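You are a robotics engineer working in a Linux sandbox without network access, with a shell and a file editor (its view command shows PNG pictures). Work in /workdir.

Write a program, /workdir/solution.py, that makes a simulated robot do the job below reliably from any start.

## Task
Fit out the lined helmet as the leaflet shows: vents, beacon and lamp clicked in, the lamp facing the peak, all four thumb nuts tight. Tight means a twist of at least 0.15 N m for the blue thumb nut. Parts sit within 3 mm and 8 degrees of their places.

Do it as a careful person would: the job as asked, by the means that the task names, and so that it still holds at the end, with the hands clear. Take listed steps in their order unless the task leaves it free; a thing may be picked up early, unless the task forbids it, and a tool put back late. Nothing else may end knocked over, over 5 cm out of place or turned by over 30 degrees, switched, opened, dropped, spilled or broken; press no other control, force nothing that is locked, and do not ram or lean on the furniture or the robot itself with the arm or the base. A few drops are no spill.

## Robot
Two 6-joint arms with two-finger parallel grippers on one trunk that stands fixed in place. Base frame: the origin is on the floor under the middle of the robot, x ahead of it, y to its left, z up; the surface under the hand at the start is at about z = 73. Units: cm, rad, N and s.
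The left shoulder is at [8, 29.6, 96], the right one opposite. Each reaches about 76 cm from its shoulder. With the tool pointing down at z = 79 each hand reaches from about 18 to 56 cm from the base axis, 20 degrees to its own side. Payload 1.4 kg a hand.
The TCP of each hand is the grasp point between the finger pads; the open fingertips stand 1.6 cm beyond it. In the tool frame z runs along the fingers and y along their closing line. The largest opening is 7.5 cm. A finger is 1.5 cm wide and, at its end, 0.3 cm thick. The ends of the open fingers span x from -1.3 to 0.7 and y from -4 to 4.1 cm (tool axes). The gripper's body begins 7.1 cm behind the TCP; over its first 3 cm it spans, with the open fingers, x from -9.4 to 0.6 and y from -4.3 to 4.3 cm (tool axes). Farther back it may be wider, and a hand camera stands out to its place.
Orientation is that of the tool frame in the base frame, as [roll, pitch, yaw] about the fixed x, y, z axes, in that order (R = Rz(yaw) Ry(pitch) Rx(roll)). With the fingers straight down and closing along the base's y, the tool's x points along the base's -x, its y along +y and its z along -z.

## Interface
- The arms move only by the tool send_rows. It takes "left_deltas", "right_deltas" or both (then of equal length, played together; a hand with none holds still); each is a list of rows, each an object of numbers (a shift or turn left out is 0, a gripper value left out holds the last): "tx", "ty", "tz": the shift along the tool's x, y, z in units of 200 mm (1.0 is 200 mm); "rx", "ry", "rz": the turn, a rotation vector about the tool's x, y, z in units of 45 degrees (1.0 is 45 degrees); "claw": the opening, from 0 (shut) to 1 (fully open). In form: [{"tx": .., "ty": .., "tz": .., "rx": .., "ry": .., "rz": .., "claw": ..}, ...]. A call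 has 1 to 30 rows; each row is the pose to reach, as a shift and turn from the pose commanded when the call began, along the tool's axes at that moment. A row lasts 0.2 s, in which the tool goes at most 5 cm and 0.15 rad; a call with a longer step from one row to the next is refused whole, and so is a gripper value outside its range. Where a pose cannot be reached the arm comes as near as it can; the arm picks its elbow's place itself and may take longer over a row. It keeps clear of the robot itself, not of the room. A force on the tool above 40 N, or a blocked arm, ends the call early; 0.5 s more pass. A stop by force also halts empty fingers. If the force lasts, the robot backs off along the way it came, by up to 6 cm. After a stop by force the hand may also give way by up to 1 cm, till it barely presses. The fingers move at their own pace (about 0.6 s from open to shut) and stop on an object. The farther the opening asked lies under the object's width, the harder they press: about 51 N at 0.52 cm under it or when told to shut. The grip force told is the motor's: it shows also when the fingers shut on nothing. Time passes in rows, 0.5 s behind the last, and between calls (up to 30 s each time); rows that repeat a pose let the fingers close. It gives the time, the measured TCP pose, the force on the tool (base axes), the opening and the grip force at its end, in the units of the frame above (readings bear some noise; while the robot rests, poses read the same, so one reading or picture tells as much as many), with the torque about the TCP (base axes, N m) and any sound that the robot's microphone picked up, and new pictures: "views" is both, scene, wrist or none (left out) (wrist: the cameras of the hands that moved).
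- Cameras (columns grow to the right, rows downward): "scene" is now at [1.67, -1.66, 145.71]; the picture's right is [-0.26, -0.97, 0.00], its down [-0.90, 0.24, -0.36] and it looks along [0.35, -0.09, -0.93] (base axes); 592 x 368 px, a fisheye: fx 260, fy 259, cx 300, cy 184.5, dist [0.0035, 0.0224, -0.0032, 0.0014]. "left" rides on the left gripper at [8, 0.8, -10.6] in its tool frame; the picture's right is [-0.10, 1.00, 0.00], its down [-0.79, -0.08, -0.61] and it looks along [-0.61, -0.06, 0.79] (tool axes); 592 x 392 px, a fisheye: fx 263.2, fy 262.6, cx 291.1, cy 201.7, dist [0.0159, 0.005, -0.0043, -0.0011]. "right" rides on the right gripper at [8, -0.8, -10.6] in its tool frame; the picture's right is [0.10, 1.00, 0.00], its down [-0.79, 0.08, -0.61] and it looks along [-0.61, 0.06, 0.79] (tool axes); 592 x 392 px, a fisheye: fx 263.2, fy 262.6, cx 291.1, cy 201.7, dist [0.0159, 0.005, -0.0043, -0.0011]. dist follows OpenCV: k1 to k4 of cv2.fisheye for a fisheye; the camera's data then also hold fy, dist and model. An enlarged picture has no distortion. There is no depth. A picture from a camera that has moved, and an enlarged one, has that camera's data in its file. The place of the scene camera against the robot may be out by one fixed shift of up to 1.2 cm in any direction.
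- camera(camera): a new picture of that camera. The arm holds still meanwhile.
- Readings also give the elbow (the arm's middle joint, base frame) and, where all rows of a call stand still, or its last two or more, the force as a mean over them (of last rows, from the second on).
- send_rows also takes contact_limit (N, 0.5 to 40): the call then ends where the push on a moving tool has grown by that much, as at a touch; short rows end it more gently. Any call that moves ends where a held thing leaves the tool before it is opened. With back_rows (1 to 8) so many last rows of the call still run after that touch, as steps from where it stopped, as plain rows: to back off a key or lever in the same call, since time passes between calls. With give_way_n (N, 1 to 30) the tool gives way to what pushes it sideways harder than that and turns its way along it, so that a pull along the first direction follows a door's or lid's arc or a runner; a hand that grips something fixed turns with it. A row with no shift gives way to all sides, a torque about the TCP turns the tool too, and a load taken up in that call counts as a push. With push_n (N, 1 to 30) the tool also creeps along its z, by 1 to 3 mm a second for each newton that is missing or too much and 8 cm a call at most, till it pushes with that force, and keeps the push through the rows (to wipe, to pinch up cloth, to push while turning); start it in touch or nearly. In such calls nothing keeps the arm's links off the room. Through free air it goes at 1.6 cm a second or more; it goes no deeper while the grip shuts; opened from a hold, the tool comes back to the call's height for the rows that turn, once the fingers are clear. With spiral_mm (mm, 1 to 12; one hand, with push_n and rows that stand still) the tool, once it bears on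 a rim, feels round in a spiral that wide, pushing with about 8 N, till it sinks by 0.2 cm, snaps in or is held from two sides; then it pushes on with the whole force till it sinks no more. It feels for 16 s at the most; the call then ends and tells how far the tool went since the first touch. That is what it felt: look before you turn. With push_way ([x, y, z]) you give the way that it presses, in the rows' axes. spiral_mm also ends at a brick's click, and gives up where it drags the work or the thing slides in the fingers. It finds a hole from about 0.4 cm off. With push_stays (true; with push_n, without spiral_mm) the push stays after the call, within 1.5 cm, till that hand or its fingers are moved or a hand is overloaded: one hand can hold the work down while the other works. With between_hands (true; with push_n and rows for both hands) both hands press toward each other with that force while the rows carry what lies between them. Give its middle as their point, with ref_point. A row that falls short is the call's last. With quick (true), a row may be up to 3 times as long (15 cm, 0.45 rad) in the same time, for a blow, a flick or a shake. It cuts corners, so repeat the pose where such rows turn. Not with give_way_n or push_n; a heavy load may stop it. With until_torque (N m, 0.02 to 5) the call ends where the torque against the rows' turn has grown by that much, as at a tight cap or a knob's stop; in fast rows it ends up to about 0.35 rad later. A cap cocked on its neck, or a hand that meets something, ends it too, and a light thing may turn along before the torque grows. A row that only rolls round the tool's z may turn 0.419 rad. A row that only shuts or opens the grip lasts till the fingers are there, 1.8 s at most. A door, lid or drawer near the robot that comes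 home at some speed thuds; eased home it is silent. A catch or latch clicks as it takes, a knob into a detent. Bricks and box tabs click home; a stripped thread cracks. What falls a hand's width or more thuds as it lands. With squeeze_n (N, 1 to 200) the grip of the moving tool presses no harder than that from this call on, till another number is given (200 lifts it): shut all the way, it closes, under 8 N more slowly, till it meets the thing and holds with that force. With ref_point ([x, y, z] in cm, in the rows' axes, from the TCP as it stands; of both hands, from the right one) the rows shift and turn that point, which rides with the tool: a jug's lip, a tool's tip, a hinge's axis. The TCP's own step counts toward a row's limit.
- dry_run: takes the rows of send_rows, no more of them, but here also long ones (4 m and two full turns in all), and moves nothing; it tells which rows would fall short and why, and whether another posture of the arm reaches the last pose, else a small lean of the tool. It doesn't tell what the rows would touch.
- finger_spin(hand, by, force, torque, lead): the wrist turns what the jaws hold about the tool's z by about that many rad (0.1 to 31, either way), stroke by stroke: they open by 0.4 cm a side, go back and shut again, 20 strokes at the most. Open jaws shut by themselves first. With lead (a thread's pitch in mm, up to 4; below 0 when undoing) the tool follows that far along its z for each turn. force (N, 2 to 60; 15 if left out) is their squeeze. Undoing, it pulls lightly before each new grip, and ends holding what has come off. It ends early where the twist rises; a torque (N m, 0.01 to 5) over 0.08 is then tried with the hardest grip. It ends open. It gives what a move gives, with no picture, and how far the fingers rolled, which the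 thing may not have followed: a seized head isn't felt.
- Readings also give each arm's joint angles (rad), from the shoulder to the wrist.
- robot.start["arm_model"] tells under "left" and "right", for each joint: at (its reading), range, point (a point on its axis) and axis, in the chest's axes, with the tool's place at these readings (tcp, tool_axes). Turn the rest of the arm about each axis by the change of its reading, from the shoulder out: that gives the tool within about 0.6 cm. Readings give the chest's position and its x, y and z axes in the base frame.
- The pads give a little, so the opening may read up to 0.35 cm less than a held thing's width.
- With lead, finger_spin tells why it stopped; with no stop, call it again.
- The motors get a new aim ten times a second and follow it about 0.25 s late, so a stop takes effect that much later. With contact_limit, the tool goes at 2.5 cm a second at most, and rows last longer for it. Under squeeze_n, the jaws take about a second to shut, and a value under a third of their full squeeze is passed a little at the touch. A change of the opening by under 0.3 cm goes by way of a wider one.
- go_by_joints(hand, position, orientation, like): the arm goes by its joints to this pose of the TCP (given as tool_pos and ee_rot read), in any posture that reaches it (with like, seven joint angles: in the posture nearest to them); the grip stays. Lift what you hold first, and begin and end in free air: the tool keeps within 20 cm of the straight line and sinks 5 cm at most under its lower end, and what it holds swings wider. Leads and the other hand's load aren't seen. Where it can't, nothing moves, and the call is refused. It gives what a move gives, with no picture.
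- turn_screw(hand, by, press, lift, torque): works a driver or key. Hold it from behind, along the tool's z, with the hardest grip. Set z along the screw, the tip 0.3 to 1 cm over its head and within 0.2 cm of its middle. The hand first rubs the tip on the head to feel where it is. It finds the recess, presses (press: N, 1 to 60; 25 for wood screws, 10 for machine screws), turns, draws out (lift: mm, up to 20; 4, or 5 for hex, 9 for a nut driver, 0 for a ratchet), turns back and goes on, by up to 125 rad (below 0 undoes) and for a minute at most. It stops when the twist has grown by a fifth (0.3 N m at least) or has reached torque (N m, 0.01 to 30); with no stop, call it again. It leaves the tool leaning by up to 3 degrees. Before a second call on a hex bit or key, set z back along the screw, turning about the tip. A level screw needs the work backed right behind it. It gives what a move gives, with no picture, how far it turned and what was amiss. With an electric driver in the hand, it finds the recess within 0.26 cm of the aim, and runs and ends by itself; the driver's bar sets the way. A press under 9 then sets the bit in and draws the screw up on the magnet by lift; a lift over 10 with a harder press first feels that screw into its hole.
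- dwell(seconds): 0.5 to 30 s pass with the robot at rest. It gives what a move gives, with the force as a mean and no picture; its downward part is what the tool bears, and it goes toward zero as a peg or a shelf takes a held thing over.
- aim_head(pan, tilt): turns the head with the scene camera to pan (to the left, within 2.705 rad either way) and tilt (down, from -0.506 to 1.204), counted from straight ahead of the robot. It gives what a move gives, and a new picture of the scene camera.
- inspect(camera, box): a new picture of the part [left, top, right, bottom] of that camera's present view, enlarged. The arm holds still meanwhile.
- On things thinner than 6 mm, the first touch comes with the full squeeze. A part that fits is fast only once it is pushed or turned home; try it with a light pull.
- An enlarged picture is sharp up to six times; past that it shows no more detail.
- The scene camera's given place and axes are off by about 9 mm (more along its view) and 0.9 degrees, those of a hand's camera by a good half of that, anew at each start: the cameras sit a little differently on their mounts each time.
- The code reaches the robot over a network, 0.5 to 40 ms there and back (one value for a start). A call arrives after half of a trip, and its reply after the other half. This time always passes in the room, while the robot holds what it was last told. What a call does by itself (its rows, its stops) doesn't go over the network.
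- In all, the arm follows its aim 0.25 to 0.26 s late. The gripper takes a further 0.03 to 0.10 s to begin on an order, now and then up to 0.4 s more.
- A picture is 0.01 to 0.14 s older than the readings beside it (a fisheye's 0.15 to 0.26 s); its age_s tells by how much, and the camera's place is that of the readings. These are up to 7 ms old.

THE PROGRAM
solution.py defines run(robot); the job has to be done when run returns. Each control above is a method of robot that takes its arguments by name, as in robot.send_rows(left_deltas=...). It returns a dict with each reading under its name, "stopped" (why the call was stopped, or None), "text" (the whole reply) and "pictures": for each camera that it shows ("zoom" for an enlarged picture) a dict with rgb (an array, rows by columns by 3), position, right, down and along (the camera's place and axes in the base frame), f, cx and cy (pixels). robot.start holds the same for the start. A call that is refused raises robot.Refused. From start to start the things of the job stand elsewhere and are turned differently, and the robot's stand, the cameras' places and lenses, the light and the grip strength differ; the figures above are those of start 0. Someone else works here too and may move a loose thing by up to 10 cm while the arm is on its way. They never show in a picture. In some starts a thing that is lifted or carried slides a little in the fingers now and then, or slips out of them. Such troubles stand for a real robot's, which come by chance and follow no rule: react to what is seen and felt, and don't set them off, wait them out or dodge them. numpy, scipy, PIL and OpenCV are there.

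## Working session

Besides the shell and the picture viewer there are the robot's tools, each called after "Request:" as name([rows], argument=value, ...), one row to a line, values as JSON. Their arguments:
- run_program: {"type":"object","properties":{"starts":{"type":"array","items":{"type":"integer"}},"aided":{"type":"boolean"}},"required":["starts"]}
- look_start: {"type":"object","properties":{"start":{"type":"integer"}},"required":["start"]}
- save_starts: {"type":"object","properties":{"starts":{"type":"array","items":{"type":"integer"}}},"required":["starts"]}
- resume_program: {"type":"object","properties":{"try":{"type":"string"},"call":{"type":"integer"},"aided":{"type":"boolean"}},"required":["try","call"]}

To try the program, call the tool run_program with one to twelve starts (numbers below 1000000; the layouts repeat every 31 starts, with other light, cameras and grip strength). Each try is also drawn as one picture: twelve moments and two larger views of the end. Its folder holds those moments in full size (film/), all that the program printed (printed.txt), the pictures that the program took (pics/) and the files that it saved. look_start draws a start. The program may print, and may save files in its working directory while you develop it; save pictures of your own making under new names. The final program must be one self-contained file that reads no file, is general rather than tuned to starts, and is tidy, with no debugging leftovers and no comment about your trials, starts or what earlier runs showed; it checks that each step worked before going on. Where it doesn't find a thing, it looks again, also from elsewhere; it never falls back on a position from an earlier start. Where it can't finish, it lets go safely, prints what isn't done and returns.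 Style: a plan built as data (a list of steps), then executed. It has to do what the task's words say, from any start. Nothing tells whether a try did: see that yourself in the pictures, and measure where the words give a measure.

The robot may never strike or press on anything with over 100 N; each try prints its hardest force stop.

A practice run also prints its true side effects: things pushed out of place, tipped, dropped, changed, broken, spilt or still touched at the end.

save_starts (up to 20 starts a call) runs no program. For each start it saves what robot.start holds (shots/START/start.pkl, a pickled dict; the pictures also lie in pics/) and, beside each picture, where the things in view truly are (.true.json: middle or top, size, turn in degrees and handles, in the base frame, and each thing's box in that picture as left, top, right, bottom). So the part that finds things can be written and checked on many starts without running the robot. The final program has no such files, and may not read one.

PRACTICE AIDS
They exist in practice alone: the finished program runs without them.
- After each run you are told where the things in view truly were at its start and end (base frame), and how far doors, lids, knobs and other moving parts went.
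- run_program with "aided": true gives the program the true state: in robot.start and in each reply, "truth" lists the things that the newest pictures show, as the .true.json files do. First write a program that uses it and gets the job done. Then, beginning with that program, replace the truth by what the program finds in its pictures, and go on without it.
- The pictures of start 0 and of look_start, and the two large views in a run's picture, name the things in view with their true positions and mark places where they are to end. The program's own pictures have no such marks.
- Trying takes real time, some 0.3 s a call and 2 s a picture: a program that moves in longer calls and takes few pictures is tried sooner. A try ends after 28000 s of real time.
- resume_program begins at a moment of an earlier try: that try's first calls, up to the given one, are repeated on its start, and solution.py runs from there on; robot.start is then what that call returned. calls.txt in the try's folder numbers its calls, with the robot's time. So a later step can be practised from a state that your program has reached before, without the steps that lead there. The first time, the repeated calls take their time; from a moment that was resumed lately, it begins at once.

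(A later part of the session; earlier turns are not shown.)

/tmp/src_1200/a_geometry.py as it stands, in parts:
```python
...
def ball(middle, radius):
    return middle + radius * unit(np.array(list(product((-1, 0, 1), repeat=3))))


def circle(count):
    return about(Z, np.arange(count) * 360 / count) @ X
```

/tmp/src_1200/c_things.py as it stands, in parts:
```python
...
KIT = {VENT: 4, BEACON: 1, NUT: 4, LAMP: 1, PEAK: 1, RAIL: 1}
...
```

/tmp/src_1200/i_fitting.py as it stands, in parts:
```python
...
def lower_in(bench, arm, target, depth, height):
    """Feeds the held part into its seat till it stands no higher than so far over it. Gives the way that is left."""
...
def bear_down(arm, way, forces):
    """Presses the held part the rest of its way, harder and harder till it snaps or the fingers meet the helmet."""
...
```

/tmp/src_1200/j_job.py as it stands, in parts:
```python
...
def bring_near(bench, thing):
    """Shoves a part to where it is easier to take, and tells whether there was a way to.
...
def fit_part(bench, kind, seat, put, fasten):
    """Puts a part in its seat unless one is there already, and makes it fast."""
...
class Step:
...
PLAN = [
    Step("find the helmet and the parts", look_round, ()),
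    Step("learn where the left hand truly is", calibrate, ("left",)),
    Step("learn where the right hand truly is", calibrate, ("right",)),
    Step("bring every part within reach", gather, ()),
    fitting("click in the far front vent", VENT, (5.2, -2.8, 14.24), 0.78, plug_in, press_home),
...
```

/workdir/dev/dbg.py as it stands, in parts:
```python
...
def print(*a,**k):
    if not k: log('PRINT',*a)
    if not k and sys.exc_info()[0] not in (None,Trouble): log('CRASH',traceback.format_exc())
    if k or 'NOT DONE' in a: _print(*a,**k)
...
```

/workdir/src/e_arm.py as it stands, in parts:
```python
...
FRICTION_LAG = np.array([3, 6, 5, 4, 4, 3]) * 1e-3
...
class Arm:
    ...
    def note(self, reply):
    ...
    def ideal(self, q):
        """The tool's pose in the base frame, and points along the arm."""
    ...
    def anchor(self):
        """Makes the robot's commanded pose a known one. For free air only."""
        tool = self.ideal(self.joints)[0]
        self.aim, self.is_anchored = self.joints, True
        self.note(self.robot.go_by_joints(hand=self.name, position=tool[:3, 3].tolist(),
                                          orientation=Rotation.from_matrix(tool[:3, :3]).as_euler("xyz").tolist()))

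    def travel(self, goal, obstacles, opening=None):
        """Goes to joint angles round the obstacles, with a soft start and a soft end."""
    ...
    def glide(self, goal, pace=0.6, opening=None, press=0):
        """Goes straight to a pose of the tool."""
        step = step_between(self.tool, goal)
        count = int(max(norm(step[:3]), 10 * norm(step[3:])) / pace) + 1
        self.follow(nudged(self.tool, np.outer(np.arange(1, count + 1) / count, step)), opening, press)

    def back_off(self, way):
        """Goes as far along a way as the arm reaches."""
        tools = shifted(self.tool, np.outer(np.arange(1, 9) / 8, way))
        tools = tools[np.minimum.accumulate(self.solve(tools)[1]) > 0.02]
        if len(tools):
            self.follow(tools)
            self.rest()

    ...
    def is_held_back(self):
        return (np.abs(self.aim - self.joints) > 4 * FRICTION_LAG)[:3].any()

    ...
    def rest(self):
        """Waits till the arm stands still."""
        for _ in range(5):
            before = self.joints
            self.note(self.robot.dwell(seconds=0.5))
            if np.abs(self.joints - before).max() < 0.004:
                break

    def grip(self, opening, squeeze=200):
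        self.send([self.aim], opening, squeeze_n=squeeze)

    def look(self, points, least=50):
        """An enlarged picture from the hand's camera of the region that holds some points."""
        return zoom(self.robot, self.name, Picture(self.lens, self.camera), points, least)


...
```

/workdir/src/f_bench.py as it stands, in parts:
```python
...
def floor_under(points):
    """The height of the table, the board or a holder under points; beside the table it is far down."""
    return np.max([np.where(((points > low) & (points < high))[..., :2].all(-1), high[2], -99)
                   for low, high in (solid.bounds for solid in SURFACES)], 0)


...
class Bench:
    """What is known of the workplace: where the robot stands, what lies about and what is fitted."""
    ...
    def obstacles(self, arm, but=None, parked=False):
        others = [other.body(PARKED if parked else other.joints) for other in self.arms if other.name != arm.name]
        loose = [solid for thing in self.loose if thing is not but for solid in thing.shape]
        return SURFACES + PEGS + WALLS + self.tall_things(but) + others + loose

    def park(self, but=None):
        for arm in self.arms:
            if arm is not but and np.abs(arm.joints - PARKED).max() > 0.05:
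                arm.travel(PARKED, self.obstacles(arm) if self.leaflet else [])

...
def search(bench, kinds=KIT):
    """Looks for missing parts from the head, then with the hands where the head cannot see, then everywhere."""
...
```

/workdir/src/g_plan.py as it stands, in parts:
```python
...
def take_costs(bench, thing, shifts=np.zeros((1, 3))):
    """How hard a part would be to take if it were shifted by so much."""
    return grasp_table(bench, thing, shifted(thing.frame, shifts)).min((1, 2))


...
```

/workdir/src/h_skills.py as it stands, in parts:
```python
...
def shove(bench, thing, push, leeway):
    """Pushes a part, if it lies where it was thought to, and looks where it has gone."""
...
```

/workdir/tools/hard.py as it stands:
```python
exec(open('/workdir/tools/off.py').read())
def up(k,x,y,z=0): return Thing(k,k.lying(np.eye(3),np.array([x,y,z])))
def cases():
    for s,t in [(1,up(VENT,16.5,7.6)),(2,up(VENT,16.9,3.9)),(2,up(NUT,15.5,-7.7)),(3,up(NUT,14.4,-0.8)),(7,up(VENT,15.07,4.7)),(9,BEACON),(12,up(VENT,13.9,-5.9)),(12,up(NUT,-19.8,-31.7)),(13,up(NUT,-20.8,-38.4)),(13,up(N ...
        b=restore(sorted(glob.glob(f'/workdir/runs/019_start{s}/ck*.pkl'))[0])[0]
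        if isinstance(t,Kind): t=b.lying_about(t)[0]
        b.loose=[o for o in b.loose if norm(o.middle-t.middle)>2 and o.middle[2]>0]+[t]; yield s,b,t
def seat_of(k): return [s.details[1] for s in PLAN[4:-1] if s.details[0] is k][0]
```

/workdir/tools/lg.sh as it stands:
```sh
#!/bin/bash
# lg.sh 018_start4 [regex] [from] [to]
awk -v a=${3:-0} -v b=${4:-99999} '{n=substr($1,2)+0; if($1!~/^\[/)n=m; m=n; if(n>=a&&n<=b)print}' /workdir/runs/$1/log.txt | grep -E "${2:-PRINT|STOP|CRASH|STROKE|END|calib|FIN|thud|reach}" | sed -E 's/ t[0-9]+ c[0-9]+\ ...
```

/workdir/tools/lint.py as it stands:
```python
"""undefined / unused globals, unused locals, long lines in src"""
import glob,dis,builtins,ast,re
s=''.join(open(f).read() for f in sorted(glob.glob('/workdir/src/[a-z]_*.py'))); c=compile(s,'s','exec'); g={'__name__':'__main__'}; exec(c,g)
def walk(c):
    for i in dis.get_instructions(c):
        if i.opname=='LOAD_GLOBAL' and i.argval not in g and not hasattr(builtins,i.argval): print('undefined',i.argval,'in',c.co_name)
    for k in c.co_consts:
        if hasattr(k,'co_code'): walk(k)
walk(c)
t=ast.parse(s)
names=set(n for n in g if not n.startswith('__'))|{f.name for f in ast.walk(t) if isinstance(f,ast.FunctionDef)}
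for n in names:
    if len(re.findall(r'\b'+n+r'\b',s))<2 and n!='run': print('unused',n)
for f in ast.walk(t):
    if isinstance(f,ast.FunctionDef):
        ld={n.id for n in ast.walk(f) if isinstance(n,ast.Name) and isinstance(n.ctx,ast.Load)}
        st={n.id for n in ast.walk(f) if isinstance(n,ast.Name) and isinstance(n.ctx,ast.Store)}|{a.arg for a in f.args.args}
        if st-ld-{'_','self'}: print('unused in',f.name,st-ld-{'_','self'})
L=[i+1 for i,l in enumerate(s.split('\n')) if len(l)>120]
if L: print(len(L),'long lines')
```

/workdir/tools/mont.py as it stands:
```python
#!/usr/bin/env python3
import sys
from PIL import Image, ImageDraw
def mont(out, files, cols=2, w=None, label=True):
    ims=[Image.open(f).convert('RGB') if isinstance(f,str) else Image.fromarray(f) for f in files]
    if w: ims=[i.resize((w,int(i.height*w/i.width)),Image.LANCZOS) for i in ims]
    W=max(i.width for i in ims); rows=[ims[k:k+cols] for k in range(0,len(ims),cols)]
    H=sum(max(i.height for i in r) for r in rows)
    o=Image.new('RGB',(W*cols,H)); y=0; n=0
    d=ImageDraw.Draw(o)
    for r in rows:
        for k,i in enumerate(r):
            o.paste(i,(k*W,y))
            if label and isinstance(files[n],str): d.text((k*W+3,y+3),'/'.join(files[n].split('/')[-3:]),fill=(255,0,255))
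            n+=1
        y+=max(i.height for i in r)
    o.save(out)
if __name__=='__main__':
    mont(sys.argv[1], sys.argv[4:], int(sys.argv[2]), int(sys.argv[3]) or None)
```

```bash
cd /workdir && python3 - <<'E'
import sys; sys.path.insert(0,'tools'); from ed import sub
sub('e',(('    def anchor(self','    def travel('),'''    def anchor(self):
        """Makes the robot's commanded pose a known one, for it may drift from the sum of the rows. In free air only."""
        tool, self.is_anchored = self.ideal(self.aim)[0], True
        with suppress(self.robot.Refused):
            self.note(self.robot.go_by_joints(hand=self.name, position=tool[:3, 3].tolist(),
                                              orientation=Rotation.from_matrix(tool[:3, :3]).as_euler("xyz").tolist(),
                                              like=np.insert(self.aim, 2, 0).tolist()))

'''))
sub('h',('''bench.obstacles(arm), opening)
    picture = arm.look(ball(thing.middle, thing.kind.radius + 1.5))''','''bench.obstacles(arm), opening)
    arm.anchor()
    picture = arm.look(ball(thing.middle, thing.kind.radius + 1.5))'''))
sub('i',('''def lower_in(bench, arm, target, depth, height):
    """Feeds the held part into its seat till it stands no higher than so far over it. Gives the way that is left."""
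''','''def lower_in(bench, arm, target, depth, height, forces=()):
    """Feeds the held part into its seat till it stands no higher than so far over it. Gives the way that is left.

    A part that seems to be blocked may be deeper in than it looks, so it is tried with some forces first.
    """
'''),('''        arm.back_off((gap[2] + depth + 1) * Z)
''','''        bear_down(arm, -0.4 * Z, forces)
        if "snap" in arm.heard:
            return np.zeros(3)
        arm.back_off((gap[2] + depth + 1.2) * Z)
'''),('''seat.depth, seat.depth - 0.05), (9, 13, 17))''','''seat.depth, seat.depth - 0.05, (8, 13)), (9, 13, 17))'''))
sub('j',(('def gather(','def fit_part('),'''def is_awkward(bench, thing):
    """Whether a part will be hard to take when its turn comes. By the table's edge that is still better than a shove."""
    later = copy.copy(bench)
    later.loose = [other for other in bench.loose if other.kind in ORDER[ORDER.index(thing.kind):]]
    is_by_edge = floor_under(thing.middle + 3 * circle(4)).min() < 0
    return take_costs(later, thing)[0] > (8 if is_by_edge else 3.5)


def gather(bench):
    """Seeks the parts that are hidden from the head, and brings those nearer that a hand can hardly take."""
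    for _ in range(3):
        if any(map(bench.missing, KIT)):
            search(bench)
        shoved = [thing in bench.loose and is_awkward(bench, thing) and bring_near(bench, thing)
                  for thing in list(bench.loose)]
        if not any(shoved):
            break


'''),('''    Step("check that every part is in its place", look_round, ()),
]
''','''    Step("check that every part is in its place", look_round, ()),
]
ORDER = [step.details[0] for step in PLAN if step.skill is fit_part]
'''),('''            arm.back_off(way)
            if arm.load and arm.is_held_back():
''','''            start = arm.tool
            arm.back_off(way)
            if arm.load and arm.is_held_back():
                arm.glide(start, pace=0.2)
'''))
E
cat tools/build.py; cat > dev/t10.py <<'E'
def run(robot):
    bench=Bench(robot); bench.park(); a=bench.arms[1]
    np.set_printoptions(suppress=True,precision=3,linewidth=200)
    for q in ([0.2,0.5,0.5,1.3,1.5,0.2],[0,0.6,0.42,1.45,1.2,-1],[0.3,0.2,1.2,1.5,0.3,1.9],[-0.2,0.7,0.8,0.8,1.8,1]):
        a.travel(np.array(q,float),[]); a.rest(); j=a.joints; t=robot.dwell(seconds=.5)['t']
        a.anchor(); j2=a.joints; r=robot.dwell(seconds=.5); a.note(r); j3=a.joints; a.grip(5)
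        print(a.aim-j,j2-j,j3-j2,a.joints-j3,r['t']-t-.5)
    tool=a.ideal(a.aim)[0]
    print(robot.go_by_joints(hand=a.name, position=tool[:3, 3].tolist(),orientation=Rotation.from_matrix(tool[:3, :3]).as_euler("xyz").tolist(),like=np.insert(a.aim, 2, 0).tolist())['text'][:100])
    bench.park()
E
python3 tools/build.py t10; python3 tools/lint.py; awk 'length>120' src/[a-j]_*.py
```

```text
#!/usr/bin/env python3
"""build.py [dev files... | runs/X/ckN.pkl[:stop]]: concatenates src/[a-z]_*.py (+ dev wrappers) into solution.py"""
import sys,glob
s=''.join(open(f).read() for f in sorted(glob.glob('/workdir/src/[a-z]_*.py'))).rstrip('\n')+'\n'
for f in sys.argv[1:]:
    if '.pkl' in f: p,_,n=f.partition(':'); s+=f'\nRESUME="/workdir/{p}"; STOP={n or None}\n'
    else: s+='\n\n'+open(f'/workdir/dev/{f}.py').read()
compile(s,'solution.py','exec'); open('/workdir/solution.py','w').write(s); print(len(s.splitlines()),'lines')
2286 lines
1 long lines
    """Whether a part will be hard to take when its turn comes. By the table's edge that is still better than a shove."""
```

Request:
run_program(starts=[0])

```text
start 0: the program ran to its end; ended at 50 s after 32 calls; force stops 0; side effects: none; picture: runs/027_start0/film.png
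truly, at the start (base frame, cm): lamp rail middle [43.0, -31.8, 74.4], turned -87.0 degrees; helmet peak middle [47.5, -18.2, 75.7], turned -90.0 degrees; vent plug middle [26.5, 42.0, 75.1], turned -21.0 degrees; vent plug middle [40.8, 49.9, 73.9], turned 13.0 degrees; vent plug middle [44.6, 28.3, 75.1], turned 101.0 degrees; vent plug middle [52.8, 48.2, 73.9], turned -101.0 degrees; red beacon middle [57.3, 17.6, 74.7], turned 63.0 degrees; blue thumb nut middle [24.5, -33.0, 73.7], turned -163.0 degrees; blue thumb nut middle [47.3, -10.7, 74.9], turned -177.0 degrees; blue thumb nut middle [23.2, 6.5, 73.7], turned -170.0 degrees; blue thumb nut middle [51.0, -7.0, 74.9], turned -106.0 degrees; helmet lamp middle [21.3, 25.1, 74.9], turned -119.0 degrees; lined helmet middle [42.5, 10.0, 81.9], turned -90.0 degrees; helmet kit board middle [40.0, 8.0, 74.4], turned -90.0 degrees; helmet leaflet middle [71.0, -13.4, 86.3], turned -87.0 degrees
truly, at the end (base frame, cm): lamp rail middle [43.0, -31.8, 74.4], turned -87.0 degrees; helmet peak middle [47.5, -18.2, 75.7], turned -90.0 degrees; vent plug middle [26.5, 42.0, 75.1], turned -21.0 degrees; vent plug middle [40.8, 49.9, 73.9], turned 13.0 degrees; vent plug middle [44.6, 28.3, 75.1], turned 101.0 degrees; vent plug middle [52.8, 48.2, 73.9], turned -101.0 degrees; red beacon middle [57.3, 17.6, 74.7], turned 63.0 degrees; blue thumb nut middle [24.5, -33.0, 73.7], turned -163.0 degrees; blue thumb nut middle [47.3, -10.7, 74.9], turned -177.0 degrees; blue thumb nut middle [23.2, 6.5, 73.7], turned -170.0 degrees; blue thumb nut middle [51.0, -7.0, 74.9], turned -106.0 degrees; helmet lamp middle [21.3, 25.1, 74.9], turned -119.0 degrees; lined helmet middle [42.5, 10.0, 81.9], turned -90.0 degrees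; helmet kit board middle [40.0, 8.0, 74.4], turned -90.0 degrees
[-0.002 -0.006  0.022 -0.023 -0.008 -0.001] [-0.001  0.004 -0.003 -0.002 -0.002 -0.002] [0. 0. 0. 0. 0. 0.] [-0.002 -0.007  0.026 -0.019 -0.002  0.002] 1.1999999999999993
[-0.002 -0.02   0.041 -0.025 -0.003  0.   ] [0. 0. 0. 0. 0. 0.] [0. 0. 0. 0. 0. 0.] [0. 0. 0. 0. 0. 0.] 1.1999999999999993
[ 0.    -0.004  0.003  0.009 -0.011 -0.006] [-0.002  0.     0.     0.001  0.    -0.002] [0. 0. 0. 0. 0. 0.] [0. 0. 0. 0. 0. 0.] 1.1999999999999957
[-0.005  0.004  0.004 -0.008  0.001 -0.005] [-0.002  0.     0.     0.    -0.001 -0.001] [0.    0.002 0.    0.    0.001 0.001] [0. 0. 0. 0. 0. 0.] 1.2999999999999972
t: 45.8
left_tool_pos: [25.62, 29.86, 111.07]
left_ee_rot: [-3.138, 0.636, -3.14]
left_ft_force: [1.
```

```bash
cd /workdir && python3 - <<'E'
import sys; sys.path.insert(0,'tools'); from ed import sub
sub('j',("By the table's edge that is still better than a shove.","By the table's edge, a shove is the last resort."))
E
python3 tools/build.py dbg; python3 tools/lint.py; W=140 tools/lg.sh 026_start200 'PRINT|PLAN|grip|locate|TEXT|STOP|SHOVE|refit' 1322 1520 | grep -v still | head -70
```

```text
2442 lines
[1322] grip [0] {} 5.12
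[1325] refit [0. -0. 0. 0. -0. -0.] sup .12 n149 o325
[1325] refit [-.08 -.13 .2 -.47 -1.56 -1.4] sup .30 n153 o326
[1325] refit [-.13 -.28 .17 -6.85 -12.43 4.06] sup .46 n176 o327
[1325] refit [.33 .03 1.87 1.44 2.41 2.68] sup .36 n157 o328
[1325] refit [-.04 -.1 1.09 3.26 -41.88 6.22] sup .26 n158 o329
[1325] refit [1.28 .04 .76 -3.41 55.18 3.68] sup .10 n101 o330
[1329] refit [-0. -0. -0. 0. -0. 0.] sup .13 n149 o331
[1329] refit [-.12 -.13 .17 -.37 -2.12 -1.57] sup .25 n153 o332
[1329] refit [.05 -.27 -.13 -5.68 -16.66 4.78] sup .41 n176 o333
[1329] refit [.45 -.29 -.09 6.45 -49.72 5.3] sup .30 n129 o334
[1329] refit [.39 .04 1.97 1.02 4. 2.1] sup .37 n156 o335
[1329] refit [.31 -.37 -.26 -7.92 64.31 -4.09] sup .24 n98 o336
[1329] PRINT lay the peak on its studs: the peak is not made out in the fingers
[1338] grip [5.4] {} 5.35
[1339] grip [7.] {} 6.96
[1347] PLAN peak [5.76 -28.02 2.68] tilt 0 yaw -90 right w4.9 cost 8.8 pitch 30->30 seat peak [0. -12.7 14.47] tilt 0 yaw -90
[1351] locate peak [6.48 -27.96 2.7] tilt 1 yaw -86 sup .85 n176 o338
[1353] refit [0. .1 .04 -.22 -.19 .16] sup .81 n175 o339
[1355] refit [.09 .17 .04 -.18 -.34 .16] sup .77 n161 o340
[1357] refit [-.17 -.08 -.03 -.17 -.2 .05] sup .81 n167 o341
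[1359] refit [.07 .01 -0. -.02 -.26 -.04] sup .79 n167 o342
[1360] grip [0] {'squeeze': 12} 5.35
[1361] grip [0] {} 5.21
[1362] grip [6.7] {} 6.73
[1362] PRINT lay the peak on its studs: the fingers missed the peak
[1370] locate peak [6.31 -27.63 2.84] tilt 1 yaw -86 sup .83 n149 o344
[1370] PLAN peak [6.39 -27.67 2.74] tilt 1 yaw -86 right w4.9 cost 11.5 pitch 30->30 seat peak [0. -12.7 14.47] tilt 0 yaw -90
[1373] locate peak [6.52 -27.8 2.7] tilt 1 yaw -86 sup .83 n179 o345
[1375] refit [-.02 -.07 .04 -.24 -.18 -.07] sup .81 n178 o346
[1377] refit [.02 .16 -.04 -.17 -.18 .06] sup .80 n160 o347
[1379] refit [.03 .07 -0. -.04 -.23 .17] sup .80 n166 o348
[1381] refit [.03 -.04 .01 -.07 -.24 -.03] sup .80 n166 o349
[1382] grip [0] {'squeeze': 12} 5.48
[1383] grip [0] {} 5.25
[1384] grip [6.7] {} 6.73
[1384] PRINT lay the peak on its studs: the fingers missed the peak
[1392] locate peak [6.41 -27.42 2.82] tilt 1 yaw -87 sup .82 n150 o351
[1392] PLAN peak [6.47 -27.46 2.75] tilt 1 yaw -87 right w4.9 cost 14.0 pitch 30->30 seat peak [0. -12.7 14.47] tilt 0 yaw -90
[1395] locate peak [6.66 -27.58 2.81] tilt 1 yaw -87 sup .85 n176 o352
[1397] refit [-.16 -.1 .01 -.26 -.14 -.09] sup .80 n178 o353
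[1399] refit [.02 .07 -.04 -.18 -.17 -.06] sup .79 n167 o354
[1401] refit [.07 .06 .01 -.07 -.2 .14] sup .81 n164 o355
[1403] refit [-.02 .11 -.05 -.11 -.21 .09] sup .80 n166 o356
[1404] grip [0] {'squeeze': 12} 5.41
[1405] grip [0] {} 5.21
[1406] grip [6.7] {} 6.73
[1406] PRINT lay the peak on its studs: the fingers missed the peak
[1406] PRINT NOT DONE lay the peak on its studs
[1409] PLAN lamp [-21.19 2.73 1.7] tilt 90 yaw -88 right w3.8 cost 6.0 pitch 50->-40 REST lamp [-5. -35. 3.13] tilt 90 yaw -5
[1412] locate lamp [-21.08 2.74 1.8] tilt 90 yaw -88 sup .83 n194 o357
[1414] refit [-.02 -.16 .04 -.31 -.05 .21] sup .80 n229 o358
[1416] refit [-.05 -.24 -.04 -.22 .17 .05] sup .78 n228 o359
[1418] refit [.02 -.03 .01 -.12 .15 .14] sup .77 n227 o360
[1420] refit [.06 -.08 .02 -.1 .09 .12] sup .77 n226 o361
[1421] grip [0] {'squeeze': 12} 3.76
[1422] grip [0] {} 3.7
[1425] refit [0. 0. 0. 0. -0. -0.] sup .46 n208 o362
[1425] refit [-0. .01 .1 .27 .24 -.28] sup .74 n203 o363
[1425] refit [-0. .01 .11 .52 .53 -.5] sup .74 n204 o364
[1425] refit [-0. .01 .12 .53 .51 -.49] sup .74 n204 o365
[1425] refit [-0. .01 .11 .52 .53 -.5] sup .74 n204 o366
[1425] refit [-.49 .01 -.29 .68 54.36 .77] sup .29 n172 o367
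[1431] grip [4.2] {} 4.12
[1432] grip [5.7] {} 5.71
[1434] PLAN lamp [-5. -35. 3.13] tilt 90 yaw -8 right w3.4 cost 1.3 pitch 40->-50 seat lamp [0. -.2 16.88] tilt 0 yaw -90
[1437] locate lamp [-4.42 -35.35 3.28] tilt 91 yaw 172 sup .84 n146 o368
[1437] PLAN lamp [-4.14 -35.34 3.16] tilt 90 yaw 82 right w3.4 cost 1.3 pitch 40->-50 seat lamp [0. -.2 16.88] tilt 0 yaw -90
[1440] locate lamp [-4.47 -35.34 3.2] tilt 90 yaw 176 sup .85 n150 o369
[1442] refit [-.01 .15 .09 -.04 -0. -.11] sup .70 n167 o370
```

```bash
cd /workdir && for d in runs/02[456]_*; do awk -v d=${d#runs/} '/PLAN peak/{p=$0; f=($0~/w4.9/)} /PLAN (lamp|thumb)/{f=0} f&&/grip \[0\] \{\}/{sub(/.*(left|right) w/,"w",p); print d,$1,substr(p,1,40),$NF}' $d/log.txt; done; cd runs/026_start200; python3 ../../tools/mont.py /tmp/m.jpg 4 380 o324.jpg o325.jpg o327.jpg o356.jpg
```

```text
024_start138 [1073 w4.9 cost 6.0 pitch 30->30 seat peak [   4.79
025_start169 [1018 w4.9 cost 5.7 pitch 30->30 seat peak [   4.79
026_start200 [1322 w4.9 cost 6.2 pitch 25->25 seat peak [   5.12
026_start200 [1361 w4.9 cost 8.8 pitch 30->30 seat peak [   5.21
026_start200 [1383 w4.9 cost 11.5 pitch 30->30 seat peak [  5.25
026_start200 [1405 w4.9 cost 14.0 pitch 30->30 seat peak [  5.21
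```

View /tmp/m.jpg

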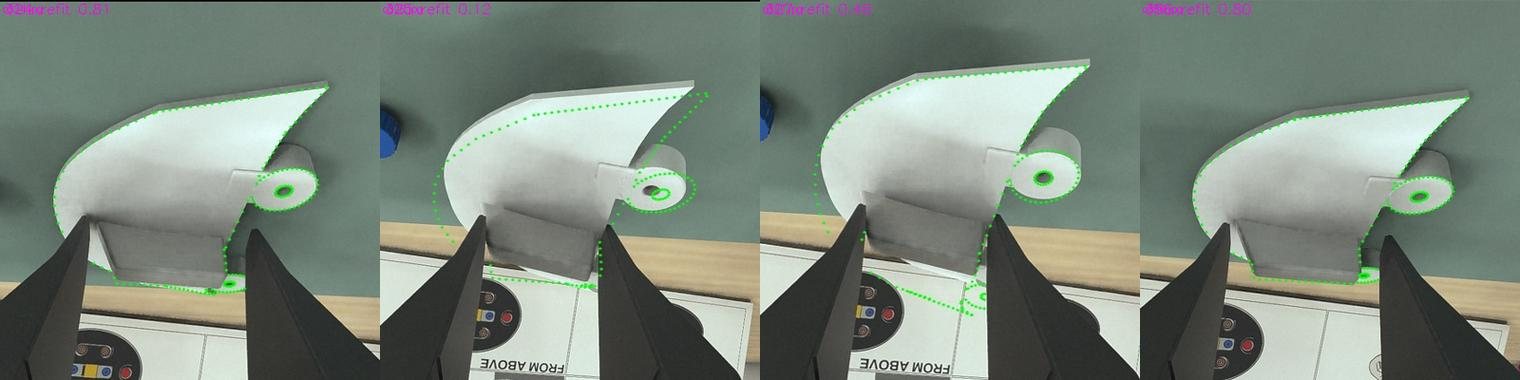

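```bash
cd /workdir && python3 - <<'E'
import sys; sys.path.insert(0,'tools'); from ed import sub
sub('e',("FRICTION_LAG, 3 * FRICTION_LAG)","FRICTION_LAG, 6 * FRICTION_LAG)"))
sub('c',("band=(1.5, 9), cost=2.5","band=(1.65, 9), cost=2.5"))
E
python3 tools/build.py dbg; python3 tools/lint.py; (OMP_NUM_THREADS=1 timeout 560 python3 /tmp/a.py 0 > /tmp/a0.txt 2>&1 & OMP_NUM_THREADS=1 timeout 560 python3 /tmp/a.py 1 > /tmp/a1.txt 2>&1; wait); cat /tmp/a0.txt /tmp/a1.txt | sed -E 's/ +/ /g' | cut -c1-260
```

```text
2442 lines
14 vent [16.3 9.1] bare inf RAKE [1.38 2.44] chain 8.9 False l[0. 5.]c1.3t61 l[0. 5.]c0.0t60 l[0. 5.]c0.0t63 l[0. 5.]c0.0t60 l[0. 5.]c0.0t62 take 1.4 all 7.8 14s
2 vent [16.9 3.9] bare 4.6 RAKE [1.13 0.61 0.95 1.36] chain 4.8 True l[0. 5.]c0.6t62 take 0.6 all 4.5 15s
3 thumb nut [14.4 -0.8] bare 6.4 RAKE [1.99 1.89 1.27 1.96] chain 4.1 True r[0. 5.]c1.4t45 r[2.4 4.16]c3.6t61 take 0.8 all 4.1 35s
9 beacon [20.68 33.48] bare 1.8 l[0. 3.]c1.8t50 l[0. 1.]c1.6t50 l[-3. 0.]c2.1t68 take 0.8 all 2.6 16s
```

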